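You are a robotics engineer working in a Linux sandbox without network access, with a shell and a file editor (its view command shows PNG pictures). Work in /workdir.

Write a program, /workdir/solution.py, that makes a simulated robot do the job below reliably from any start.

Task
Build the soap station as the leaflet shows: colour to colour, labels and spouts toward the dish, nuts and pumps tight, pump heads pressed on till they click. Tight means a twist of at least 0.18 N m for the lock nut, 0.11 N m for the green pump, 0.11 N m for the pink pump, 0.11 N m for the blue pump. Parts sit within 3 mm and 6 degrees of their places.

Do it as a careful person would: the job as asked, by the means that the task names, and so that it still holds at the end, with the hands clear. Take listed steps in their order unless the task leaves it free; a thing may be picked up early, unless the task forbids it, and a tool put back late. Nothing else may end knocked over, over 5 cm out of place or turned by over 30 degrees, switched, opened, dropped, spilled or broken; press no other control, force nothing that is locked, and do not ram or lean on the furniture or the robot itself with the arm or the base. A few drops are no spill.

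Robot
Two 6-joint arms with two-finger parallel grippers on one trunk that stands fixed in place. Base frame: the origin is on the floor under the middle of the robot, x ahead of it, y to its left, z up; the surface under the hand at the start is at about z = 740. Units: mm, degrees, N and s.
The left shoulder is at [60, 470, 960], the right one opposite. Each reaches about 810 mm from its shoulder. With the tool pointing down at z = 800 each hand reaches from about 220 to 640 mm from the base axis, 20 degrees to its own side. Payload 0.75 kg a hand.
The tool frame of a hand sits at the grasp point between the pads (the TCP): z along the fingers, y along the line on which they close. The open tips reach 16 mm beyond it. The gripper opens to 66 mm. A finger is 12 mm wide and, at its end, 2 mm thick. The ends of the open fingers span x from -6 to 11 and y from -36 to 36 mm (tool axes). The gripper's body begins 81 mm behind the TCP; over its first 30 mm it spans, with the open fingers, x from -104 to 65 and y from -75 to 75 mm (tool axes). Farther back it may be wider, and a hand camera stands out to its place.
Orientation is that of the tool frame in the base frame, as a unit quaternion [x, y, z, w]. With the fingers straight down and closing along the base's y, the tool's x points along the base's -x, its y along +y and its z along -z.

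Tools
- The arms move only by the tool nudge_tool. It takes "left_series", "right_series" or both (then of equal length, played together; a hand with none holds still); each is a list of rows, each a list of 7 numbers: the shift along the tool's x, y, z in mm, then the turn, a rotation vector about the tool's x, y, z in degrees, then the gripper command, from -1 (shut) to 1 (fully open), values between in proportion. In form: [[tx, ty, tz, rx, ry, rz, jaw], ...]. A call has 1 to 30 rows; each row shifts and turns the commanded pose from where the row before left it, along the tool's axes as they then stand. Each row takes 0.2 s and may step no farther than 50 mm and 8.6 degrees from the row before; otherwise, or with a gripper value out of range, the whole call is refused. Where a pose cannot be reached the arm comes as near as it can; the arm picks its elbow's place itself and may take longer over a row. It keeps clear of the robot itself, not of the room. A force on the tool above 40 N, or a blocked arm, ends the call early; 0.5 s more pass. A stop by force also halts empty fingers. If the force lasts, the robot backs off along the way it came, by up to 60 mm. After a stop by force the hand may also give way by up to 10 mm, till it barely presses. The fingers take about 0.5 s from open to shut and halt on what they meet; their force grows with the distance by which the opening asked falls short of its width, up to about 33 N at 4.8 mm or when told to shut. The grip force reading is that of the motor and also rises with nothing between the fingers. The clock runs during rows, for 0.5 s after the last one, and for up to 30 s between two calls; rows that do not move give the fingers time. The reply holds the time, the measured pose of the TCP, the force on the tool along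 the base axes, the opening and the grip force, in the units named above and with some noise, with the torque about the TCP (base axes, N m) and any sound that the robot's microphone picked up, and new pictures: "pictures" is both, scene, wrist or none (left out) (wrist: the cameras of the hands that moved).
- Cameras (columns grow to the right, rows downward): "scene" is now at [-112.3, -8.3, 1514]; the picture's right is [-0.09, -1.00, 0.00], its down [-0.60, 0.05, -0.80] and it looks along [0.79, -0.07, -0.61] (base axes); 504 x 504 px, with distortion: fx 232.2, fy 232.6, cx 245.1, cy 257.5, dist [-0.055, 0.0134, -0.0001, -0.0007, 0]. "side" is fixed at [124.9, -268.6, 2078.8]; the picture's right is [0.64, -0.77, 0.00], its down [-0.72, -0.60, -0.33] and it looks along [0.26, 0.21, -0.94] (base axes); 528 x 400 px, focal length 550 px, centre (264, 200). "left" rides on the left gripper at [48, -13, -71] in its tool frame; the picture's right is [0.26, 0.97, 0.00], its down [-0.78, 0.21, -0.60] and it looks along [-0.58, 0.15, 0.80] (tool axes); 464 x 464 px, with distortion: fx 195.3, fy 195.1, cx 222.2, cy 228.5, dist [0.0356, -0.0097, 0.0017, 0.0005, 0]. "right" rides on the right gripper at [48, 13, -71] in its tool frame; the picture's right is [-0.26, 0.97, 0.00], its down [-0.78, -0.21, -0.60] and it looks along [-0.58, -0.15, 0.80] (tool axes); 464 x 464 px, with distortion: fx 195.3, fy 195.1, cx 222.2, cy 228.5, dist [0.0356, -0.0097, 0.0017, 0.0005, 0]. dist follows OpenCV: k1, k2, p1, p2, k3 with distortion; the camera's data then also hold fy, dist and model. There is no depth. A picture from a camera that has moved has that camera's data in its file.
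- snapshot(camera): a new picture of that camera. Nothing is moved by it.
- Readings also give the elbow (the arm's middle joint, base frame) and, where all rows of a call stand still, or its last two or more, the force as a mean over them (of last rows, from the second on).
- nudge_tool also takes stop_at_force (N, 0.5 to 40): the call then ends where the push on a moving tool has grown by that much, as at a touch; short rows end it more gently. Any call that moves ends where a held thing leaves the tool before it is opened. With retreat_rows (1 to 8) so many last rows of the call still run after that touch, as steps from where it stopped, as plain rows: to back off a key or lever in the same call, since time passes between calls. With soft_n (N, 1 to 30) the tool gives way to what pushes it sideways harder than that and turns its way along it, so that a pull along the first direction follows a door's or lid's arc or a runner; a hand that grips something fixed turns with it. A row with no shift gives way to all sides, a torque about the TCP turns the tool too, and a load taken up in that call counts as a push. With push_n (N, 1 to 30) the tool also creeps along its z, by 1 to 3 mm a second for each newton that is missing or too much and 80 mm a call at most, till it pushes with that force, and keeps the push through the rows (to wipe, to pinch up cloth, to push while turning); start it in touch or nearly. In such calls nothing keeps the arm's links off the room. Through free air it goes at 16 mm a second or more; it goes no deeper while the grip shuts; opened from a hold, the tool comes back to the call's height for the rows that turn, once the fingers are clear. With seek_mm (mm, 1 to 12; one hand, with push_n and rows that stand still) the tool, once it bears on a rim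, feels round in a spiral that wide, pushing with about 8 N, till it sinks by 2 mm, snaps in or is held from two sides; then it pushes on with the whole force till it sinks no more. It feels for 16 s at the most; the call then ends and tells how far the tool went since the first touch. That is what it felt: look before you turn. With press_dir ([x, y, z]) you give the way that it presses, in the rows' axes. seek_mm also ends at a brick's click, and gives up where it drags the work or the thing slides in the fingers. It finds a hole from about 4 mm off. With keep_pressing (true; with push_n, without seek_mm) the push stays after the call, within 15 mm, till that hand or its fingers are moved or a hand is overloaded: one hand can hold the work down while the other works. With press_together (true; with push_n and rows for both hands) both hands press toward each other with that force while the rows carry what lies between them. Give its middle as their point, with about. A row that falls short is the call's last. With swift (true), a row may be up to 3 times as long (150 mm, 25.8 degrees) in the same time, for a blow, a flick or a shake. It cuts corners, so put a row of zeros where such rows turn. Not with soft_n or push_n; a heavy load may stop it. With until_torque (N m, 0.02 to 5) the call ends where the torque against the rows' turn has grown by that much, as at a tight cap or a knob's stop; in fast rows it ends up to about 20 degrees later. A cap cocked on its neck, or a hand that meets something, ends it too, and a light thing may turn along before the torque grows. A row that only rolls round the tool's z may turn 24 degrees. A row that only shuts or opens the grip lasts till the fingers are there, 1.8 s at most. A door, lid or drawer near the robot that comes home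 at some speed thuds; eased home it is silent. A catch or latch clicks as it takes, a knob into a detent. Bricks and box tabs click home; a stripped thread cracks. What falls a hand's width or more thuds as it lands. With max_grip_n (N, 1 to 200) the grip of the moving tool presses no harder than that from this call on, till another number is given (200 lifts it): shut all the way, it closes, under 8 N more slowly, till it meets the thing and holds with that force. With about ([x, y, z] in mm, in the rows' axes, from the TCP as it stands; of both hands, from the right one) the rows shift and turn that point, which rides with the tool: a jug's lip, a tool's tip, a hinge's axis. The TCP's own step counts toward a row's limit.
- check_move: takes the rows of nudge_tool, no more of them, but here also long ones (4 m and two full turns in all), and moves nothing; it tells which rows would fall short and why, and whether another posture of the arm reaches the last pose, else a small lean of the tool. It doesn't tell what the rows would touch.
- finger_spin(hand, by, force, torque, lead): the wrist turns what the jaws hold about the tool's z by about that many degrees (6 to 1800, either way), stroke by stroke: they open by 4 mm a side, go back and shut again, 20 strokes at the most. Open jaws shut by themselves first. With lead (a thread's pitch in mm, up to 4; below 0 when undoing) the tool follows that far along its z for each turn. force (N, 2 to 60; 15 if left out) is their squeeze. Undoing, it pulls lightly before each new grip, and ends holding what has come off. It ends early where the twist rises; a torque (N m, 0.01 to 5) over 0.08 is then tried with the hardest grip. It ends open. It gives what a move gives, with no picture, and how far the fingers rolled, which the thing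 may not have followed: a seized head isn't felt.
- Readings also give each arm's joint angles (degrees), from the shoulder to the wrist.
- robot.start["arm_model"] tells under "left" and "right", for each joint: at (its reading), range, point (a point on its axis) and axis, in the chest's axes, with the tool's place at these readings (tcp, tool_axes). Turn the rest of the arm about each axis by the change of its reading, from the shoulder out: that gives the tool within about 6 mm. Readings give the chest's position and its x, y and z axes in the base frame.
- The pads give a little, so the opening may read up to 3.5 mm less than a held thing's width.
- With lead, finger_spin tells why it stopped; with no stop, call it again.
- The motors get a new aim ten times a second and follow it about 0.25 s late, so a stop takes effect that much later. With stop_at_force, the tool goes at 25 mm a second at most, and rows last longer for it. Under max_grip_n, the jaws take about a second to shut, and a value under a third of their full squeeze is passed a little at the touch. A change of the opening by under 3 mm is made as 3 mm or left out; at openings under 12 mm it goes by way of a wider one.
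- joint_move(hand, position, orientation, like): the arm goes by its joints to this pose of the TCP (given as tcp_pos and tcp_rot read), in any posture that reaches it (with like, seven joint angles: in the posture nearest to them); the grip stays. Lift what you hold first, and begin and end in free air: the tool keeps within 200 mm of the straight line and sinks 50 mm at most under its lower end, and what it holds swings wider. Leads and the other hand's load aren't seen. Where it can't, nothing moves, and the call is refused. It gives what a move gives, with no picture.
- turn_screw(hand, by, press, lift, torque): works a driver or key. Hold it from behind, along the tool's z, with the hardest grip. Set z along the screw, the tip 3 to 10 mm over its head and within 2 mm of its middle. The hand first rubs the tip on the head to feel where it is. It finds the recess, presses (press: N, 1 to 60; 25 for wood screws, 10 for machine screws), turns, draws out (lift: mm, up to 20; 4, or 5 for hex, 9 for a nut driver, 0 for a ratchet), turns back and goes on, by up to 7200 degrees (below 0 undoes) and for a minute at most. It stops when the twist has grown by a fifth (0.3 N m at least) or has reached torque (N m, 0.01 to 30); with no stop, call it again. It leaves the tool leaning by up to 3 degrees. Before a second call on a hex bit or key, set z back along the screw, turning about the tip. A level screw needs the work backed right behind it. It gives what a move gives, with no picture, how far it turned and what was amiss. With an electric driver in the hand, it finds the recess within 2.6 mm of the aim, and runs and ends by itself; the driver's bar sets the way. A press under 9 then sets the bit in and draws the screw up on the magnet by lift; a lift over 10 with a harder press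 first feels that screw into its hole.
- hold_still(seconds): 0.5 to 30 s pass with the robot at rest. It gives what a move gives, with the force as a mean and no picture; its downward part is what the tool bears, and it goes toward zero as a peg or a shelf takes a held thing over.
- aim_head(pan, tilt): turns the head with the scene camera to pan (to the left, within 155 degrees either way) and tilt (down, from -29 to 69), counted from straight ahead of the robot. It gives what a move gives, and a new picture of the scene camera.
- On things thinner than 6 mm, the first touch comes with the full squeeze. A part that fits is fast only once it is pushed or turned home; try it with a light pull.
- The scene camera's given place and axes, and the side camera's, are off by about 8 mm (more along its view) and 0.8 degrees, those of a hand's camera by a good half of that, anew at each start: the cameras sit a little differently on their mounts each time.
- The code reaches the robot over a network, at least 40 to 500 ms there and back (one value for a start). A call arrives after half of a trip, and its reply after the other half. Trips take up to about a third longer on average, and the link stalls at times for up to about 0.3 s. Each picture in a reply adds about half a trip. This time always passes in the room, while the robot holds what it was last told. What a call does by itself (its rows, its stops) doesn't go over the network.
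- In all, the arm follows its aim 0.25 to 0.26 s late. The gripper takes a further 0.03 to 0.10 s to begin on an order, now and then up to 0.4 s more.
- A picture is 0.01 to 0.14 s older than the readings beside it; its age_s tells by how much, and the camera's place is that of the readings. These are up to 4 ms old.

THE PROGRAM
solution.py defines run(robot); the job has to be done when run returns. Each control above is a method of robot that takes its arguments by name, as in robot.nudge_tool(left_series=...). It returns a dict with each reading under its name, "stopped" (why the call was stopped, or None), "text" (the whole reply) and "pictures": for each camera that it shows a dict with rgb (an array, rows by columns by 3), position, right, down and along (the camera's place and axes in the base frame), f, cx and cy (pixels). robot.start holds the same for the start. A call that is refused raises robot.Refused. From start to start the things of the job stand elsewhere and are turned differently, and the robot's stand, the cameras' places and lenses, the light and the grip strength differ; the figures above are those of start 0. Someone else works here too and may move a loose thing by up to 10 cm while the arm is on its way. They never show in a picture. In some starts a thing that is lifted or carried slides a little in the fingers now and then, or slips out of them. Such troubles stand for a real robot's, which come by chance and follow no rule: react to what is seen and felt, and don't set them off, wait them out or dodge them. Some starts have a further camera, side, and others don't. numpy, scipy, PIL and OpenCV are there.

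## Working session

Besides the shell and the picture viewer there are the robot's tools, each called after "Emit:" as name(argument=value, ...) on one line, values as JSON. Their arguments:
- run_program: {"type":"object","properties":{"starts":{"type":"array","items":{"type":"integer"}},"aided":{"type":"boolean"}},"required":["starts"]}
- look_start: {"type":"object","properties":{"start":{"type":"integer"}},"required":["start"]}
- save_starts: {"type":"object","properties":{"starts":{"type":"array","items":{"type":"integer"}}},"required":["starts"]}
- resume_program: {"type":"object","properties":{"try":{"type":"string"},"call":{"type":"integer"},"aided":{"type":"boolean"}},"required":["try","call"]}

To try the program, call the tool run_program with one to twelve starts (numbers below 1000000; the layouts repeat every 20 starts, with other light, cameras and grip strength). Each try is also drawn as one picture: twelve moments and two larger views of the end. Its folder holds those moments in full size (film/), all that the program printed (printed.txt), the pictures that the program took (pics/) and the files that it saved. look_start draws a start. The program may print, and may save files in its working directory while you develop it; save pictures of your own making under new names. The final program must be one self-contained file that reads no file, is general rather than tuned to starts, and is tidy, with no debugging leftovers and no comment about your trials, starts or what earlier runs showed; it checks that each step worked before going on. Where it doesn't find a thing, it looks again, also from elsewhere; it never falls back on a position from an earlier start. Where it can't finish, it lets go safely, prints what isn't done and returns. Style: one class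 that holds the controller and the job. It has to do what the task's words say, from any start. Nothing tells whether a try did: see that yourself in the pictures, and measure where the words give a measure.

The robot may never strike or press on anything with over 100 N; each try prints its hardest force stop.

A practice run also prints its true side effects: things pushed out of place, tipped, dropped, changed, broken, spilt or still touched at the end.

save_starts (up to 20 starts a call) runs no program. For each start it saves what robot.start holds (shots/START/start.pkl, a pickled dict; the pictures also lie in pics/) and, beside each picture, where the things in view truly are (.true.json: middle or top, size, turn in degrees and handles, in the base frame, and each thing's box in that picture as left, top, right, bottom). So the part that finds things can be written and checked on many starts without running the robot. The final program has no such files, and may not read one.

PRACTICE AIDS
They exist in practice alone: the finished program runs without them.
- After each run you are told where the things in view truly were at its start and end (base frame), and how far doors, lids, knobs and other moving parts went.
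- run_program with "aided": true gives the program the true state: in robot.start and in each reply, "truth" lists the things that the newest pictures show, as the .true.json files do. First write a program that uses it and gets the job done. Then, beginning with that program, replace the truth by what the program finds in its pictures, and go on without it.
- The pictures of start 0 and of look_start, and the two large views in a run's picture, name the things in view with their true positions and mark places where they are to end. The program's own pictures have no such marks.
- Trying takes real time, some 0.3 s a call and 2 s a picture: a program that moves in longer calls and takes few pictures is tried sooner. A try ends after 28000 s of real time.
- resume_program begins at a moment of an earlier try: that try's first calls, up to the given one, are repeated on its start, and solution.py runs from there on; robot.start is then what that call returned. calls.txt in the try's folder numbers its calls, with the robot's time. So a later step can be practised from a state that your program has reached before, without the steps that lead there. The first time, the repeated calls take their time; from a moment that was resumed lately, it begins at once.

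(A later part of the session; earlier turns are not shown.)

View /workdir/v/a.png

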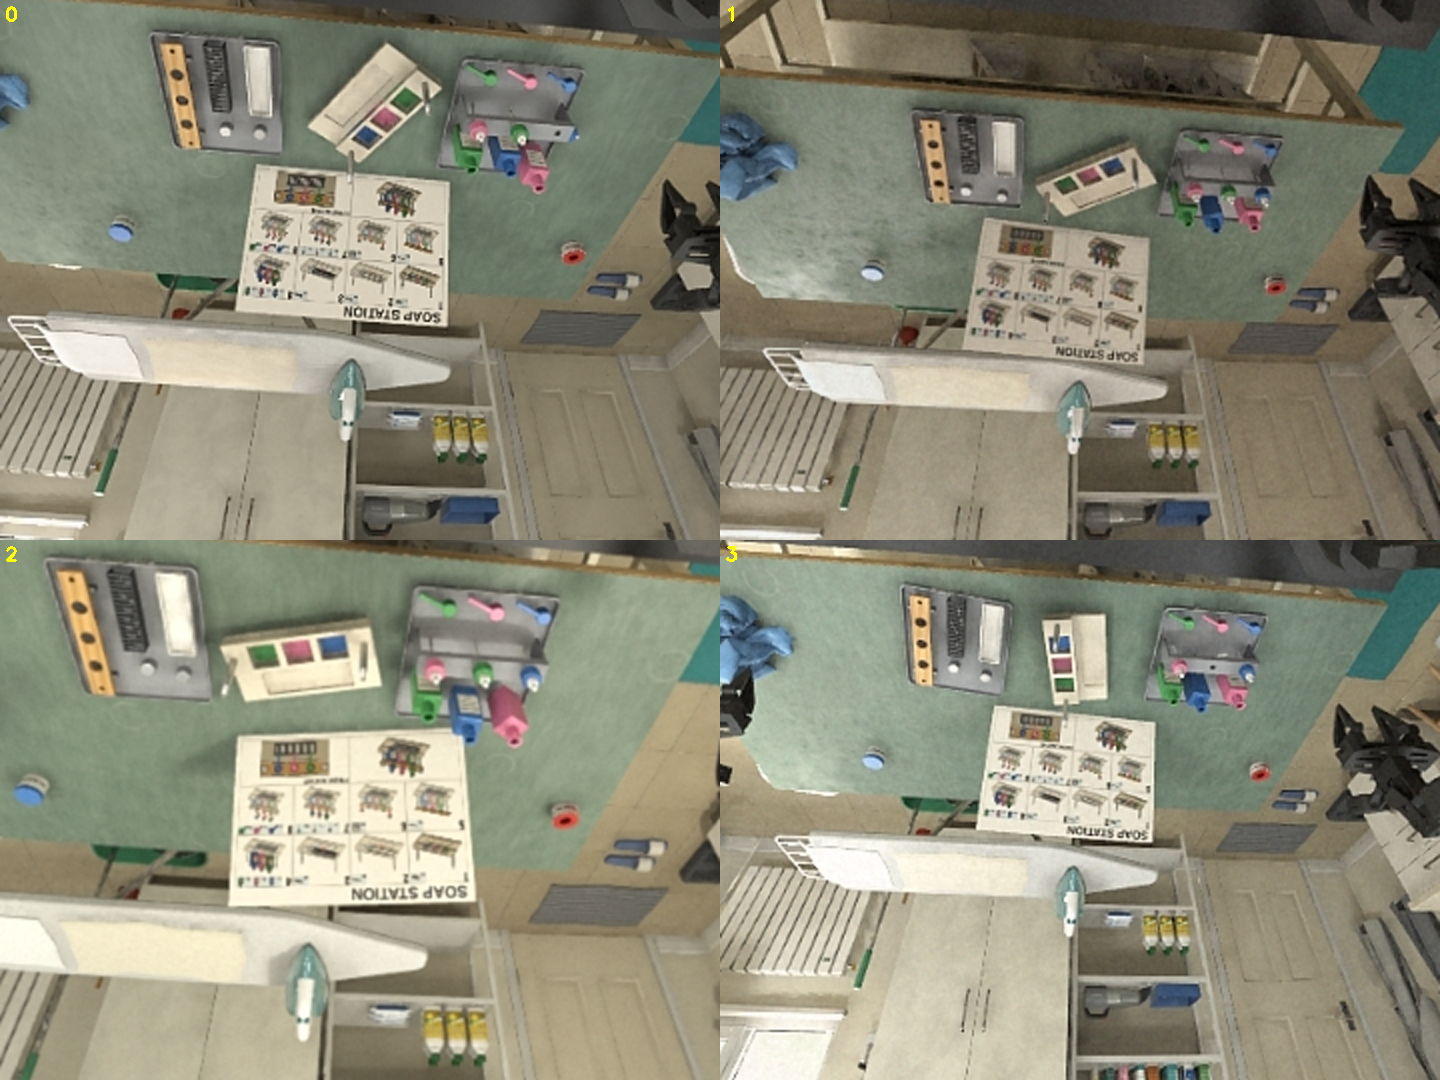

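View /workdir/v/b.png

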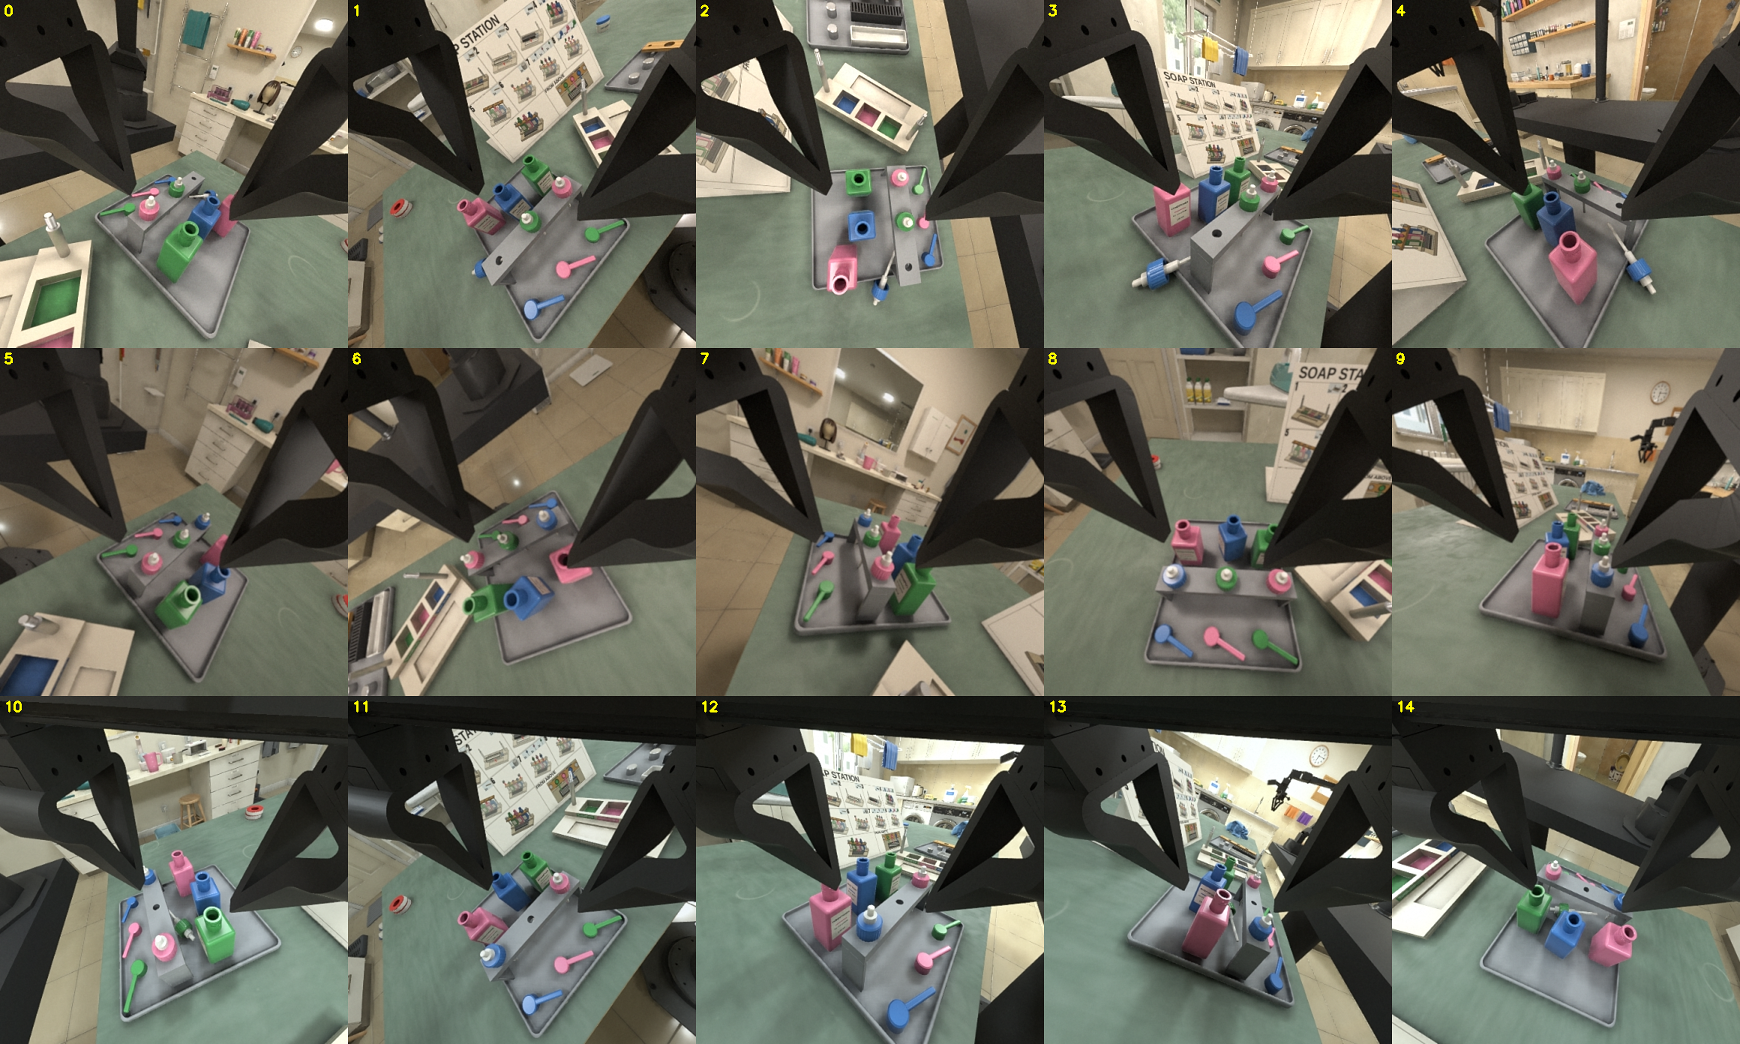

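```bash
cd /workdir && ls && wc -l src/* && cat src/a_geom.py src/b_vision.py
```

```text
a1.py
a2.py
a3.py
a4.py
a5.py
build.py
cal.pkl
dev.py
dev_tail.py
fake.py
fits.pkl
kin.py
m1.py
pics
runs
shots
solution.py
src
start0
sv.py
t1.py
t10.py
t11.py
t12.py
t13.py
t14.py
t15.py
t2.py
t3.py
t4.py
t5.py
t6.py
t7.py
t8.py
t9.py
tools.py
tr.sh
v
x1.py
x10.py
x2.py
x3.py
x4.py
x5.py
x6.py
x7.py
x8.py
x9.py
  122 src/a_geom.py
  282 src/b_vision.py
  117 src/c_things.py
  104 src/d_arm.py
  312 src/e_core.py
  157 src/f_handle.py
  131 src/g_fasten.py
  114 src/g_stand.py
   21 src/g_survey.py
   54 src/h_job.py
 1414 total
import functools
import itertools
from types import SimpleNamespace as Record

import cv2
import numpy as np
from scipy.spatial import ConvexHull
from scipy.spatial.transform import Rotation

# ---------------------------------------------------------------- geometry (mm, degrees)

X, Y, Z = np.eye(3)
ORIGIN = np.zeros(3)
RAD = np.pi / 180
inv = np.linalg.inv
norm = np.linalg.norm


def unit(v):
    v = np.asarray(v, float)
    return v / (norm(v, axis=-1, keepdims=True) + 1e-12)


def wrap(angle, period=360):
    return (angle + period / 2) % period - period / 2


def frame(rotation=np.eye(3), position=(0, 0, 0)):
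    pose = np.eye(4)
    pose[:3, :3], pose[:3, 3] = rotation, position
    return pose


def shift(x=0, y=0, z=0):
    return frame(position=(x, y, z))


def turn(axis, angle=1):
    return frame(cv2.Rodrigues(np.asarray(axis, float) * (angle * RAD))[0])


def twist(v):
    """The small motion [shift, rotation vector] as a pose."""
    return shift(*v[:3]) @ turn(v[3:])


def untwist(pose):
    return np.r_[pose[:3, 3], Rotation.from_matrix(pose[:3, :3]).as_rotvec(degrees=True)]


def upright(x, y, z, yaw=0):
    return shift(x, y, z) @ turn(Z, yaw)


def yaw_of(pose):
    return np.arctan2(pose[1, 0] - pose[0, 1], pose[0, 0] + pose[1, 1]) / RAD


def bearing(v):
    return np.arctan2(v[1], v[0]) / RAD


def heading(angle):
    return np.array([np.cos(angle * RAD), np.sin(angle * RAD), 0])


def angle_between(a, b):
    return np.arccos(np.clip(unit(a) @ unit(b), -1, 1)) / RAD


def place(pose, points):
    return np.asarray(points, float) @ pose[:3, :3].T + pose[:3, 3]


def adjoint(pose):
    """Carries a small motion from a frame's own axes to those that the frame is given in."""
    a = np.zeros((6, 6))
    a[:3, :3] = a[3:, 3:] = pose[:3, :3]
    a[:3, 3:] = np.cross(pose[:3, 3], pose[:3, :3].T).T * RAD
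    return a


def spread(sigmas, pose=np.eye(4)):
    """Covariance of small motions with these deviations along and about the axes of pose."""
    a = adjoint(pose) * np.asarray(sigmas, float)
    return a @ a.T


# ---------------------------------------------------------------- the arms' kinematics

UPPER_ARM, FOREARM, HAND = 305.9, 300.0, 199.75
AXES = (2, 1, 1, 2, 1, 2)


def links(shoulder, q):
    """The frames after each of the six joints, and that of the tool."""
    steps = (turn(Z, q[0]), turn(Y, q[1]), shift(z=UPPER_ARM) @ turn(Y, q[2]),
             shift(z=FOREARM) @ turn(Z, q[3]), turn(Y, q[4]), turn(Z, q[5]), shift(z=HAND))
    return list(itertools.accumulate(steps, np.matmul, initial=shift(*shoulder)))[1:]


def forward(shoulder, q):
    return links(shoulder, q)[-1]


def jacobian(shoulder, q):
    """The small motions of the tool, in the base frame, that a degree of each joint makes."""
    return np.array([adjoint(link)[:, 3 + axis] for link, axis in zip(links(shoulder, q), AXES)]).T


def inverse(shoulder, tool):
    """Joint angles for one tool pose or an array of them; out of reach, the elbow comes out straight."""
    x, y, z = np.moveaxis(tool[..., :3, 3] - tool[..., :3, 2] * HAND - shoulder, -1, 0)
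    bend = np.arccos(np.clip((x * x + y * y + z * z - UPPER_ARM ** 2 - FOREARM ** 2) / (2 * UPPER_ARM * FOREARM), -1, 1))
    lean = np.arctan2(np.hypot(x, y), z) - np.arctan2(FOREARM * np.sin(bend), UPPER_ARM + FOREARM * np.cos(bend))
    yaw = np.arctan2(y, x)
    (cy, sy), (cp, sp) = ((np.cos(a)[..., None], np.sin(a)[..., None]) for a in (yaw, lean + bend))
    u, v, w = np.moveaxis(tool[..., :3, :3], -2, 0)
    u, v = cy * u + sy * v, cy * v - sy * u
    u, w = cp * u - sp * w, cp * w + sp * u
    return np.stack([yaw, lean, bend, np.arctan2(v[..., 2], u[..., 2]),
                     np.arccos(np.clip(w[..., 2], -1, 1)), np.arctan2(w[..., 1], -w[..., 0])], -1) / RAD

# ---------------------------------------------------------------- outlines of things
# An outline is a table of samples along a thing's edges. Each has a point, the edge's direction,
# the normals of the two faces that meet there, the radius of the rounding between them, and the
# colour contrast that is expected across it: against the background, and between the two faces.

PLANES = 14
NONE = (0, 0, 0, 0)
BRIGHT = (1 / 75, 1 / 75, 1 / 75, 0)
FAINT = (1 / 40, 1 / 40, 1 / 40, 0)
DARK = (-1 / 50, -1 / 50, -1 / 50, 0)
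EITHER = (1 / 50, 1 / 50, 1 / 50, 1)
WOOD = (1 / 25, 0, -1 / 25, 0)
HUE = {'green': (-1 / 22, 1 / 15, -1 / 47, 0), 'pink': (1 / 22, -1 / 22, 0, 0), 'blue': (-1 / 22, 0, 1 / 22, 0)}


def edge(a, b, face, other, outer, crease=NONE, radius=0.0, step=3.0):
    a, b = np.array(a, float), np.array(b, float)
    count = max(1, round(norm(b - a) / step))
    points = a + np.outer((np.arange(count) + 0.5) / count, b - a)
    return np.c_[points, np.tile(np.r_[unit(b - a), face, other, radius, outer, crease], (count, 1))]


def ring(centre, radius, face, outer, crease=NONE, hole=False, rounding=0.0, step=2.5):
    """The rim of a disc or of a hole in a face that looks up (face 1) or down (face -1)."""
    count = max(12, round(2 * np.pi * radius / step))
    rows = []
    for angle in np.arange(count) * 360 / count:
        out = heading(angle)
        wall = -out if hole else out
        rows.append(np.r_[centre + out * radius - rounding * (wall + face * Z), np.cross(Z, out),
                          face * Z, wall, rounding, outer, crease])
    return np.array(rows)


def rectangle(x, y, z, face, outer, crease=NONE, hole=False, radius=0.0, corner=1.5, step=3.0):
    """The rim of a rectangular face or of a hole in a face; x and y are its extents."""
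    s, rows = -1 if hole else 1, []
    for side, i in ((-1, 0), (1, 1)):
        level, across, along = z - face * radius, y[i] - side * s * radius, x[i] - side * s * radius
        rows.append(edge((x[0] + corner, across, level), (x[1] - corner, across, level),
                         face * Z, side * s * Y, outer, crease, radius, step))
        rows.append(edge((along, y[0] + corner, level), (along, y[1] - corner, level),
                         face * Z, side * s * X, outer, crease, radius, step))
    return np.vstack(rows)


def corners(x, y, z, outer, radius=0.0, step=3.0):
    """The four upright edges of a box."""
    return np.vstack([edge((x[i] - a * radius, y[j] - b * radius, z[0]), (x[i] - a * radius, y[j] - b * radius, z[1]),
                           a * X, b * Y, outer, NONE, radius, step)
                      for (i, a), (j, b) in itertools.product(((0, -1), (1, 1)), repeat=2)])


def barrel(x, y, z, radius, outer, step=2.5):
    """The sides of an upright cylinder."""
    return corners((x - radius, x + radius), (y - radius, y + radius), z, outer, radius, step)


def solid(points):
    """The convex body round these points: its corners, its bounding planes and samples of its skin."""
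    hull = ConvexHull(np.array(points, float))
    planes = np.unique(hull.equations.round(3), axis=0)
    skin = []
    for triangle in hull.points[hull.simplices]:
        count = int(np.ptp(triangle, axis=0).max() / 4) + 1
        a, b = np.nonzero(np.tri(count + 1)[::-1])
        skin.append(np.c_[a, b, count - a - b] @ triangle / count)
    skin = np.vstack(skin)
    return Record(corners=hull.points[hull.vertices], planes=np.resize(planes, (PLANES, 4)),
                  skin=skin[np.unique((skin / 3.5).round(), axis=0, return_index=True)[1]])


def box(x, y, z):
    return solid(list(itertools.product(x, y, z)))


def cylinder(x, y, z, radius):
    return solid([heading(angle) * radius + (x, y, level) for angle in range(0, 360, 30) for level in z])


def shape(edges, solids, **traits):
    corners, skin = (np.vstack([getattr(body, part) for body in solids]) for part in ('corners', 'skin'))
    centre = (corners.min(0) + corners.max(0)) / 2
    return Record(edges=np.vstack(edges), planes=np.array([body.planes for body in solids]), corners=corners,
                  skin=skin, centre=centre, size=norm(corners - centre, axis=1).max(), **traits)


def distances(planes, points):
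    """How far each point lies outside the nearest of these solids, at least; below zero inside."""
    return (planes[..., :3] @ points.T + planes[..., 3:]).max(1).min(0)


def hidden(planes, points, eye, grow=-1.2):
    """Which of the points lie behind one of these solids, seen from the eye."""
    start = planes[..., :3] @ points.T + planes[..., 3:] - grow
    fall = start - (planes[..., :3] @ eye + planes[..., 3] - grow)[..., None] + 1e-9
    enter, leave = np.where(fall > 0, start / fall, 0).max(1), np.where(fall < 0, start / fall, 1).min(1)
    return (np.minimum(leave, 1) > np.maximum(enter, 0)).any(0)


def visible_edges(model, eye):
    """Point, direction, inward direction and contrast of the samples that show from the eye."""
    e = model.edges
    centre, along, face, other, radius = e[:, :3], e[:, 3:6], e[:, 6:9], e[:, 9:12], e[:, 12:13]
    sight = unit(eye - centre)
    first, second = (face * sight).sum(1) > 0, (other * sight).sum(1) > 0
    outer = first != second
    out = unit(np.cross(along, sight))
    out *= np.sign((out * (face + other)).sum(1, keepdims=True))
    points = centre + radius * np.where(outer[:, None], out, unit(face + other))
    inward = np.where(outer[:, None], -out, -other)
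    cue = np.where(outer[:, None], e[:, 13:17], e[:, 17:21])
    keep = (first | second) & cue.any(1)
    keep[keep] = ~hidden(model.planes, points[keep], eye)
    return points[keep], along[keep], inward[keep], cue[keep]


# ---------------------------------------------------------------- pictures

GAMMA = 2.2


def make_view(picture):
    fy = picture.get('fy', picture['f'])
    axes = Rotation.from_matrix(np.array([picture['right'], picture['down'], picture['along']]).T).as_matrix()
    rgb = np.asarray(picture['rgb'], np.float32)
    return Record(rgb=rgb, light=cv2.GaussianBlur((rgb / 255) ** GAMMA, (0, 0), 0.6), blurred={},
                  pose=frame(axes, picture['position']), covered=np.zeros(rgb.shape[:2], np.float32),
                  matrix=np.array([[picture['f'], 0, picture['cx']], [0, fy, picture['cy']], [0, 0, 1]]),
                  dist=np.asarray(picture.get('dist', np.zeros(5)), float), things=[])


def pixels(view, points):
    """Where points, given in the camera's frame, show in the picture."""
    depth = np.maximum(points[..., 2], 1e-3)
    x, y = np.clip(points[..., 0] / depth, -1.6, 1.6), np.clip(points[..., 1] / depth, -1.6, 1.6)
    k1, k2, p1, p2, k3 = view.dist
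    r2 = x * x + y * y
    gain = 1 + r2 * (k1 + r2 * (k2 + r2 * k3))
    u = x * gain + 2 * p1 * x * y + p2 * (r2 + 2 * x * x)
    v = y * gain + p1 * (r2 + 2 * y * y) + 2 * p2 * x * y
    return np.stack([u, v], -1) * view.matrix.diagonal()[:2] + view.matrix[:2, 2]


def rays(view, uv):
    flat = cv2.undistortPoints(np.asarray(uv, float).reshape(-1, 1, 2), view.matrix, view.dist).reshape(-1, 2)
    return np.c_[flat, np.ones(len(flat))]


def on_level(view, uv, z):
    """The points at height z that show at these pixels."""
    ray = rays(view, uv) @ view.pose[:3, :3].T
    return view.pose[:3, 3] + ray * (z - view.pose[2, 3]) / np.minimum(ray[:, 2:], -1e-3)


def lookup(image, uv, outside=None):
    grid = np.asarray(uv, np.float32).reshape(len(uv), -1, 2)
    border = (dict(borderMode=cv2.BORDER_REPLICATE) if outside is None
              else dict(borderMode=cv2.BORDER_CONSTANT, borderValue=(outside,) * 4))
    return cv2.remap(image, grid, None, cv2.INTER_LINEAR, **border).reshape(uv.shape[:-1] + image.shape[2:])


def blurred(view, sigma):
    if sigma not in view.blurred:
        view.blurred[sigma] = cv2.GaussianBlur(view.rgb, (0, 0), sigma)
    return view.blurred[sigma]


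def in_sight(view, points, behind=()):
    """Which points (camera frame) are in the picture and clear of the fingers and of other things."""
    uv = pixels(view, points)
    clear = (points[:, 2] > 10) & (lookup(view.covered, uv, 1) < 0.5)
    clear &= (uv > 3).all(1) & (uv < np.array(view.rgb.shape[1::-1]) - 4).all(1)
    for model, pose in behind:
        centre, back = place(pose, model.centre), inv(pose)
        near = clear & (norm(np.cross(unit(points), centre), axis=1) < model.size + 2)
        if near.any():
            clear[near] = ~hidden(model.planes, place(back, points[near] - 3 * unit(points[near])), back[:3, 3], 0.7)
    return clear


def project_edges(view, model, pose, behind):
    """A model's visible samples in the picture: pixel, inward normal, contrast, and motion per unit twist."""
    points, along, inward, cue = visible_edges(model, inv(pose)[:3, 3])
    if len(points):
        keep = in_sight(view, place(pose, points), behind)
        points, along, inward, cue = points[keep], along[keep], inward[keep], cue[keep]
    if len(points) < 6:
        return None
    uv = pixels(view, place(pose, points))
    slope = np.stack([pixels(view, place(pose, points + 0.1 * axis)) - uv for axis in (X, Y, Z)], -1) / 0.1
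    tangent = np.einsum('nij,nj->ni', slope, along)
    normal = unit(tangent[:, ::-1] * (1, -1))
    normal *= np.sign(np.einsum('ni,nij,nj->n', normal, slope, inward))[:, None]
    motion = np.concatenate([slope, np.cross(points[:, None], slope) * RAD], -1)
    return Record(uv=uv, normal=normal, cue=cue, motion=motion, points=points,
                  weight=np.minimum(norm(tangent, axis=1), 1.0))


def contrast(image, uv, normal, cue, gap):
    """The contrast across the edge at uv (samples by trials), in units of a plain edge."""
    step = normal[:, None] * gap
    value = np.einsum('nkc,nc->nk', lookup(image, uv + step) - lookup(image, uv - step), cue[:, :3])
    return np.where(cue[:, 3:] > 0, np.abs(value), value)


def search_pose(view, model, pose, cov, behind=()):
    """Searches the poses that cov allows for the one whose outline best lies on the picture's edges."""
    rng = np.random.default_rng(0)
    start, root = pose, np.linalg.cholesky(cov + 1e-9 * np.eye(6))
    mean, factor = np.zeros(6), np.eye(6) * 1.2
    for _ in range(7):
        pose = start @ twist(root @ mean)
        seen = project_edges(view, model, pose, behind)
        if seen is None:
            break
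        pick = slice(None, None, len(seen.uv) // 130 + 1)
        motion = seen.motion[pick] @ root
        reach = np.sqrt(((motion @ factor) ** 2).sum((1, 2)).mean())
        if reach < 0.8:
            break
        sigma = float(np.clip(round(reach / 5), 1, 4))
        trials = rng.standard_normal((900, 6)) @ factor.T
        trials[0] = 0
        uv = seen.uv[pick, None] + (motion @ trials.T).transpose(0, 2, 1)
        value = contrast(blurred(view, sigma), uv, seen.normal[pick], seen.cue[pick], 1.2 * sigma)
        value = value / (np.abs(value) + 1) * (1 - lookup(view.covered, uv, 1))
        score = np.average(value, 0, seen.weight[pick]) - 0.004 * ((mean + trials) ** 2).sum(1)
        best = trials[np.argsort(-score)[:25]]
        centre = best[:3].mean(0)
        factor = np.linalg.cholesky(0.6 * (best - centre).T @ (best - centre) / len(best) + 0.05 * factor @ factor.T)
        mean = mean + centre
    return start @ twist(root @ mean)


def find_edges(view, seen, reach):
    """For each sample: how far inward the picture's edge lies (pixels), and how plain it is (0 to 1)."""
    offsets = np.arange(-reach - 1.5, reach + 1.75, 0.5)
    uv = seen.uv[:, None] + offsets[:, None] * seen.normal[:, None]
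    side = seen.normal[:, None, ::-1] * (1, -1)
    light = sum(lookup(view.light, uv + k * side) for k in (-1, 0, 1)) / 3
    inner, outer = light[:, 4:], light[:, :-4]
    seeming, linear = (np.einsum('nkc,nc->nk', step, seen.cue[:, :3]) for step in (
        255 * (inner ** (1 / GAMMA) - outer ** (1 / GAMMA)), inner - outer))
    seeming, linear = (np.where(seen.cue[:, 3:] > 0, np.abs(a), a) for a in (seeming, linear))
    before, mid, after, seeming = linear[:, :-2], linear[:, 1:-1], linear[:, 2:], seeming[:, 1:-1]
    peak = (mid >= before) & (mid > after) & (seeming > 0.2) & (lookup(view.covered, uv[:, 3:-3], 1) < 0.5)
    plain = np.where(peak, seeming / (np.abs(seeming) + 1), 0)
    k = np.argmax(plain * np.exp(-0.5 * (offsets[3:-3] / reach) ** 2), 1)
    before, mid, after, plain = (a[np.arange(len(k)), k] for a in (before, mid, after, plain))
    return offsets[k + 3] + np.clip(0.25 * (after - before) / np.maximum(2 * mid - before - after, 1e-9), -1, 1), plain


def fit_pose(view, model, pose, cov, behind=(), search=True):
    """Fits a model to a picture, from a pose (camera frame) whose covariance is cov (model frame).

    The result tells the pose, its covariance, what the picture alone says of it (info), the share of
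    the outline that was found, and how far the pose lies from the one expected (in deviations).
    """
    expected, prior = pose, inv(cov + 1e-8 * np.eye(6))
    if search:
        pose = search_pose(view, model, pose, cov, behind)
    for reach in (4, 3, 2.5, 2):
        seen = project_edges(view, model, pose, behind)
        if seen is None:
            return Record(pose=expected, cov=cov, info=np.zeros((6, 6)), pull=np.zeros(6), share=0.0, count=0, off=0.0)
        offset, plain = find_edges(view, seen, reach)
        slope = np.einsum('ni,nij->nj', seen.normal, seen.motion)
        away, step = untwist(inv(expected) @ pose), np.zeros(6)
        for _ in range(4):
            miss = offset - slope @ step
            weight = 2 * seen.weight * plain / (1 + (miss / (0.3 * reach)) ** 2) ** 2
            info = (slope.T * weight) @ slope
            step = np.linalg.solve(info + prior, slope.T @ (weight * offset) - prior @ away)
        pose = pose @ twist(step)
    away = untwist(inv(expected) @ pose)
    found = np.minimum(2.5 * plain, 1) * (np.abs(miss) < 1.0)
    return Record(pose=pose, cov=inv(info + prior), info=info, pull=slope.T @ (weight * miss),
                  share=np.average(found, 0, seen.weight), count=(found * seen.weight).sum(),
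                  off=np.sqrt(away @ prior @ away))
```

```bash
cd /workdir && cat src/c_things.py src/d_arm.py
```

```text
# ---------------------------------------------------------------- the gripper and the things of the job

TABLE, TRAY_FLOOR, TALLEST = 740.0, 744.0, 125.0
TIP = 16.0
COLOURS = ('green', 'pink', 'blue')
POCKETS, POSTS, ROW = dict(zip(COLOURS, (-57.0, 0.0, 57.0))), (-106.0, 106.0), 35.0
BAR_TOP, STAND_HALF = 105.0, np.array([120.0, 65.0])


def finger_model(side):
    """One finger of the shut gripper, in the tool frame."""
    near, far, heel, root = np.array([(9.8, -0.8, 13.7), (-0.5, -0.8, 13.7), (20.75, 21, -39), (-23.85, 5.3, -55)]) * (1, side, 1)
    ridge, spine = near + np.outer((0.05, 0.7), heel - near), far + np.outer((0.04, 0.8), root - far)
    edges = [edge(*ridge, unit((1, 0, -1)), unit((0.4, 0, 1)), DARK, step=1.5),
             edge(*spine, X, -X - 0.3 * side * Y, DARK, step=1.5),
             edge(near - X, far + X, -Z, Z - side * Y, DARK, step=1.5)]
    cuts = (((-0.5, 9.5), (-0.5, 2), TIP), ((-18.5, 20.5), (4, 21), -39))
    blade = [(x, side * y, z) for xs, ys, z in cuts for x in xs for y in ys]
    return shape(edges, [solid(blade), box((-24, 24), (side * 4, side * 26), (-81, -39))])


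def stand_model(zs=97, rt=3.75):
    edges = [rectangle((-119.8, 119.8), (5.15, 64.85), 32, 1, BRIGHT, BRIGHT),
             edge((-119, -64.85, 18), (119, -64.85, 18), Z, -Y, BRIGHT, BRIGHT),
             rectangle((-76.25, 76.25), (-57.1, -10.8), 18, 1, FAINT, FAINT, hole=True)]
    edges += [rectangle((x - 22.95, x + 22.95), (ROW - 22.95, ROW + 22.95), 32, 1, BRIGHT, BRIGHT, hole=True)
              for x in POCKETS.values()]
    solids = [box((-120, 120), (-65, 65), (4, 12)), box((-120, 120), (-65, -57), (4, 18)),
              box((-120, 120), (-11, 5), (4, 18)), box((-120, 120), (5, 12), (4, 32)), box((-120, 120), (58, 65), (4, 32))]
    for x in POSTS:
        s = np.sign(x)
        edges += [edge((s * 119.8, -64, 18), (s * 119.8, 4, 18), Z, s * X, BRIGHT, BRIGHT),
                  barrel(x, ROW, (36, zs - 2), 6, EITHER), barrel(x, ROW, (zs + 4, 116), rt, EITHER)]
        solids += [box((s * 76.3, s * 120), (-65, 5), (4, 18)), box((s * 80, s * 120), (5, 65), (4, 32)),
                   box((s * 23, s * 34), (5, 65), (4, 32)), cylinder(x, ROW, (32, zs), 6), cylinder(x, ROW, (zs, 119), rt)]
    return shape(edges, solids, period=360)


def dish_model():
    length, width = (-75, 75), (-22, 22)
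    return shape([rectangle(length, width, 15.8, 1, BRIGHT, radius=1.2, corner=6),
                  rectangle((-72.6, 72.6), (-19.6, 19.6), 15.8, 1, FAINT, FAINT, hole=True, corner=5),
                  rectangle(length, width, 0, -1, BRIGHT, radius=3.5, corner=6)],
                 [box(length, width, (0, 16))], period=180)


def grid_model():
    length, edges, solids = (-71, 71), [], [box((-71, 71), (-18, 18), (17, 20))]
    for s in (-1, 1):
        rail = sorted((s * 18, s * 15.6))
        edges += [edge((-70, s * 18, z), (70, s * 18, z), face * Z, s * Y, DARK, step=4) for z, face in ((20, 1), (0, -1))]
        edges += [corners(length, rail, (1, 16), DARK, step=1), edge((s * 71, -18, 20), (s * 71, 18, 20), Z, s * X, EITHER, step=1.5)]
        edges += [edge((s * x, -12, 20), (s * x, 12, 20), Z, s * X, NONE, FAINT, step=8) for x in np.linspace(-67.45, 71, 18)]
        solids.append(box(length, rail, (0, 20)))
    return shape(edges, solids, period=180)


def bar_model():
    length, width = (-118.9, 118.9), (-18.9, 18.9)
    holes = [(x, 12.1) for x in POCKETS.values()] + [(x, 4.75) for x in POSTS]
    return shape([rectangle(length, width, 7.9, 1, WOOD, BRIGHT), rectangle(length, width, 0, -1, WOOD)]
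                 + [ring(np.array([x, 0, 7.9]), radius, 1, WOOD, BRIGHT, hole=True) for x, radius in holes],
                 [box(length, width, (0, 8))], period=180)


def nut_model():
    return shape([ring(Z * 18.6, 12.3, 1, EITHER, rounding=2, step=1.5), ring(ORIGIN, 12.3, -1, EITHER, step=1.5),
                  ring(Z * 18.6, 10.7, 1, NONE, BRIGHT, step=2), barrel(0, 0, (2, 16), 12.3, EITHER, step=1.5)],
                 [cylinder(0, 0, (0, 18.6), 12.3)], period=0)


def bottle_model(colour):
    hue, side = HUE[colour], (-21.85, 21.85)
    return shape([corners(side, side, (5, 78), hue, 3.5), rectangle(side, side, 83.05, 1, hue, radius=3.5, corner=5),
                  rectangle(side, side, 0, -1, hue, radius=3.5, corner=5), barrel(0, 0, (92, 110), 11.05, hue),
                  ring(Z * 112.3, 11.05, 1, hue, rounding=1), ring(Z * 112.3, 7.5, 1, BRIGHT, BRIGHT, hole=True, step=2)],
                 [box((-21.5, 21.5), (-21.5, 21.5), (0, 83)), cylinder(0, 0, (83, 112), 11)], period=360)


def pump_model(colour):
    hue = HUE[colour]
    return shape([ring(Z * 18.4, 15.05, 1, hue, rounding=1.5, step=1.5), ring(ORIGIN, 15.05, -1, hue, step=1.5),
                  barrel(0, 0, (1, 16), 15.05, hue, 1.5), barrel(0, 0, (20, 27), 7.5, EITHER, 1.5),
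                  ring(Z * 27.15, 7.5, 1, EITHER), barrel(0, 0, (29, 36), 3.75, EITHER, 1.5),
                  ring(Z * 38.2, 3.75, 1, EITHER, rounding=1), barrel(0, 0, (-68, -2), 2.5, EITHER, 4)],
                 [cylinder(0, 0, (0, 18.4), 15), cylinder(0, 0, (18, 27), 7.5), cylinder(0, 0, (27, 38), 3.75),
                  cylinder(0, 0, (-70, 0), 2.5)], period=0)


def head_model(colour):
    hue, levels = HUE[colour], ((1, 15.6), (-1, 14))
    spout = [edge((s, -52, z), (s, -13, z), face * Z, s * X, hue, radius=2, step=1.5) for s in (-1, 1) for face, z in levels]
    spout += [edge((-2, -52, z), (2, -52, z), face * Z, -Y, hue, radius=2, step=1.5) for face, z in levels]
    return shape([ring(Z * 17.5, 11.4, 1, hue, rounding=1.5, step=1.5), ring(ORIGIN, 11.4, -1, hue, step=1.5),
                  barrel(0, 0, (1, 15), 11.4, hue, 1.5), *spout],
                 [cylinder(0, 0, (0, 17.5), 11.4), box((-3, 3), (-54, -10), (12, 17.5))], period=360)


def tray_model(rack):
    edges = [rectangle((-134.2, 134.2), (-114, 114), 14.3, 1, EITHER, radius=2, corner=12, step=5)]
    solids = [box((s * 129, s * 134), (-114, 114), (0, 14.5)) for s in (-1, 1)]
    solids += [box((-134, 134), (s * 109, s * 114), (0, 14.5)) for s in (-1, 1)]
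    if rack:
        across, along = (-54.4, -18.4), (-97, 97)
        edges += [rectangle(across, along, 78, 1, EITHER, EITHER), rectangle(across, along, 64, -1, EITHER, corner=10)]
        solids += [box(across, along, (64, 78))] + [box(across, (s * 89, s * 97), (4, 64)) for s in (-1, 1)]
    return shape(edges, solids, period=360 if rack else 180)


@functools.cache
def model_of(name):
    first, *rest = name.split()
    if first in COLOURS:
        return {'bottle': bottle_model, 'pump': pump_model, 'head': head_model}[rest[0]](first)
    if rest == ['tray']:
        return tray_model(first == 'left')
    return {'stand': stand_model, 'dish': dish_model, 'grid': grid_model, 'bar': bar_model, 'nut': nut_model}[first]()
# ---------------------------------------------------------------- what an arm can do

JOINT_LOW, JOINT_HIGH = np.array([-120, -30, 18, -100, 12, -168]), np.array([120, 78, 135, 100, 122, 168])
STIFFNESS = np.array([43, 265, 227, 10.4, 37, 10.4]) * 1000 * RAD * RAD  # N mm of work per square degree
ARM_ERRORS = (0.6, 0.4, 0.4, 2.2, 2.2, 2.2, 4, 4, 5, 0.5, 0.5, 0.5, 5, 5, 6, 0.3, 0.3, 0.3)  # joints, camera, shoulder
STROKE = 290.0
FINGERS = {side: finger_model(side) for side in (-1, 1)}
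PALM = shape([np.zeros((0, 21))], [box((-28, 28), (-78, 78), (-110, -64)), box((-108, -20), (-29, 29), (-138, -79)),
                                   box((20, 68), (-29, 29), (-94, -58)), box((-38, 38), (-38, 38), (-225, -105))])
FOREARM_BODY = shape([np.zeros((0, 21))], [cylinder(0, 0, (-FOREARM, 30), 42)])


def sag(q):
    """How far the joints come to rest beyond their aims under the arm's weight."""
    return np.array([0, 0.45 + 1.2 * np.sin(q[1] * RAD), 0.55, 0, 0, 0])


def friction(q):
    """How far an aim has to lead before its joint moves."""
    return np.array([0.26, 0.4 + 0.5 * np.sin(q[1] * RAD), 0.42, 0.1, 0.13, 0.25])


def effort(q):
    """How awkward a posture is; infinite beyond the joints' limits."""
    room = np.minimum(q - JOINT_LOW, JOINT_HIGH - q)
    cost = (np.maximum(1 - room / (10, 10, 27, 60, 25, 30), 0) ** 2) @ (1, 1, 6, 2, 2, 2) + np.abs(q[..., 5]) / 300
    return np.where(room.min(-1) < 0, np.inf, cost)


def pointing(point, yaw, tilt=0.0, lean=0.0):
    """The tool at a point, fingers down, its camera looking toward yaw, its fingers tilted that way too."""
    return upright(*point, yaw) @ turn(X, lean) @ turn(Y, 180 - tilt)


def pinch(point, yaw, tilt=0.0):
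    """The tool's pose for holding with the ends of the pads, the fingertips reaching down to a point."""
    rise = 6 * np.cos(tilt * RAD) + 9.8 * max(np.sin(tilt * RAD), 0)
    return pointing(point + rise * Z, yaw, tilt) @ shift(z=6 - TIP)


def fingers_at(width):
    return [(model, shift(y=side * width / 2)) for side, model in FINGERS.items()]


def blend(a, b, share):
    return a @ twist(untwist(inv(a) @ b) * share)


def eased(steps):
    """The shares of a way after each row, with a gentle start and end."""
    sizes = np.r_[0.4, np.ones(max(int(np.ceil(steps - 0.8)), 0)), 0.4] if steps > 0.4 else np.ones(1)
    return np.cumsum(sizes) / sizes.sum()


def gap_to(points, bodies, limit):
    """The least distance, up to limit, between points and bodies, given as (model, pose)."""
    for model, pose in bodies:
        ends = place(pose, model.corners)
        near = points[points[:, 2] > ends[:, 2].min() - limit]
        near = near[((near > ends.min(0) - limit) & (near < ends.max(0) + limit)).all(1)]
        if len(near):
            limit = min(limit, distances(model.planes, place(inv(pose), near)).min())
        if limit < 0:
            break
    return limit


def grips(width, low, yaws, at=(0, 0), tilts=range(-40, 51, 10), cost=0.0):
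    """Ways to hold a thing, in its frame: across this width, with the fingertips low mm above its foot."""
    return [Record(pose=pinch(np.array([*at, low]), yaw, tilt), width=width, tilt=tilt, cost=cost + (tilt / 40) ** 2)
            for yaw in yaws for tilt in tilts]


ROUND, LENGTHWISE = range(0, 360, 15), (0, 180)

def handling(lift, entry, ways, rest=0.0, twist=0.0, travel=0.0):
    """lift: the rise that frees a thing; entry and rest: how far above its seat it meets its opening and comes to lie."""
    return Record(lift=lift, entry=entry, rest=rest, twist=twist, travel=travel, grips=ways)


KINDS = {
    'dish': handling(30, 6, grips(44, 7.5, LENGTHWISE)),
    'grid': handling(30, 11.8, grips(36, 12.5, LENGTHWISE)),
    'bottle': handling(35, 20, grips(22, 88, ROUND)),
    'bar': handling(40, 27.5, grips(37.8, 0, LENGTHWISE)),
    'nut': handling(30, 14, grips(24.6, 3, ROUND), rest=7.7, twist=0.18, travel=2200),
    'pump': handling(95, 15.3, grips(30, 3, ROUND), rest=6, twist=0.11, travel=720),
    'head': handling(30, 11, grips(22.8, 3, (-120, -105, -90, -75, -60))
                     + grips(22.8, 3, (60, 75, 90, 105, 120), cost=0.5), rest=5.5),
}


def leaflet_steps():
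    """The steps of the job in the leaflet's order, with seats in the stand's frame; hosts are what a thing goes onto."""
    def step(action, name, x, y, z, *hosts):
        return Record(action=action, name=name, seat=shift(x, y, z), hosts=hosts, costs=None, stuck=False)

    steps = [step('put', 'dish', 0, -34, 12), step('put', 'grid', 0, -34, 16, 'dish')]
    steps += [step('put', colour + ' bottle', x, ROW, 12) for colour, x in POCKETS.items()]
    steps += [step('put', 'bar', 0, ROW, 97, *(colour + ' bottle' for colour in COLOURS))]
    steps += [step(action, f'nut {k + 1}', x, ROW, BAR_TOP) for action in ('put', 'screw') for k, x in enumerate(POSTS)]
    steps += [step(action, colour + ' pump', x, ROW, 109, colour + ' bottle') for colour, x in POCKETS.items() for action in ('put', 'screw')]
    steps += [step(action, colour + ' head', x, ROW, 136, colour + ' pump') for colour, x in POCKETS.items() for action in ('put', 'press')]
    return steps
```

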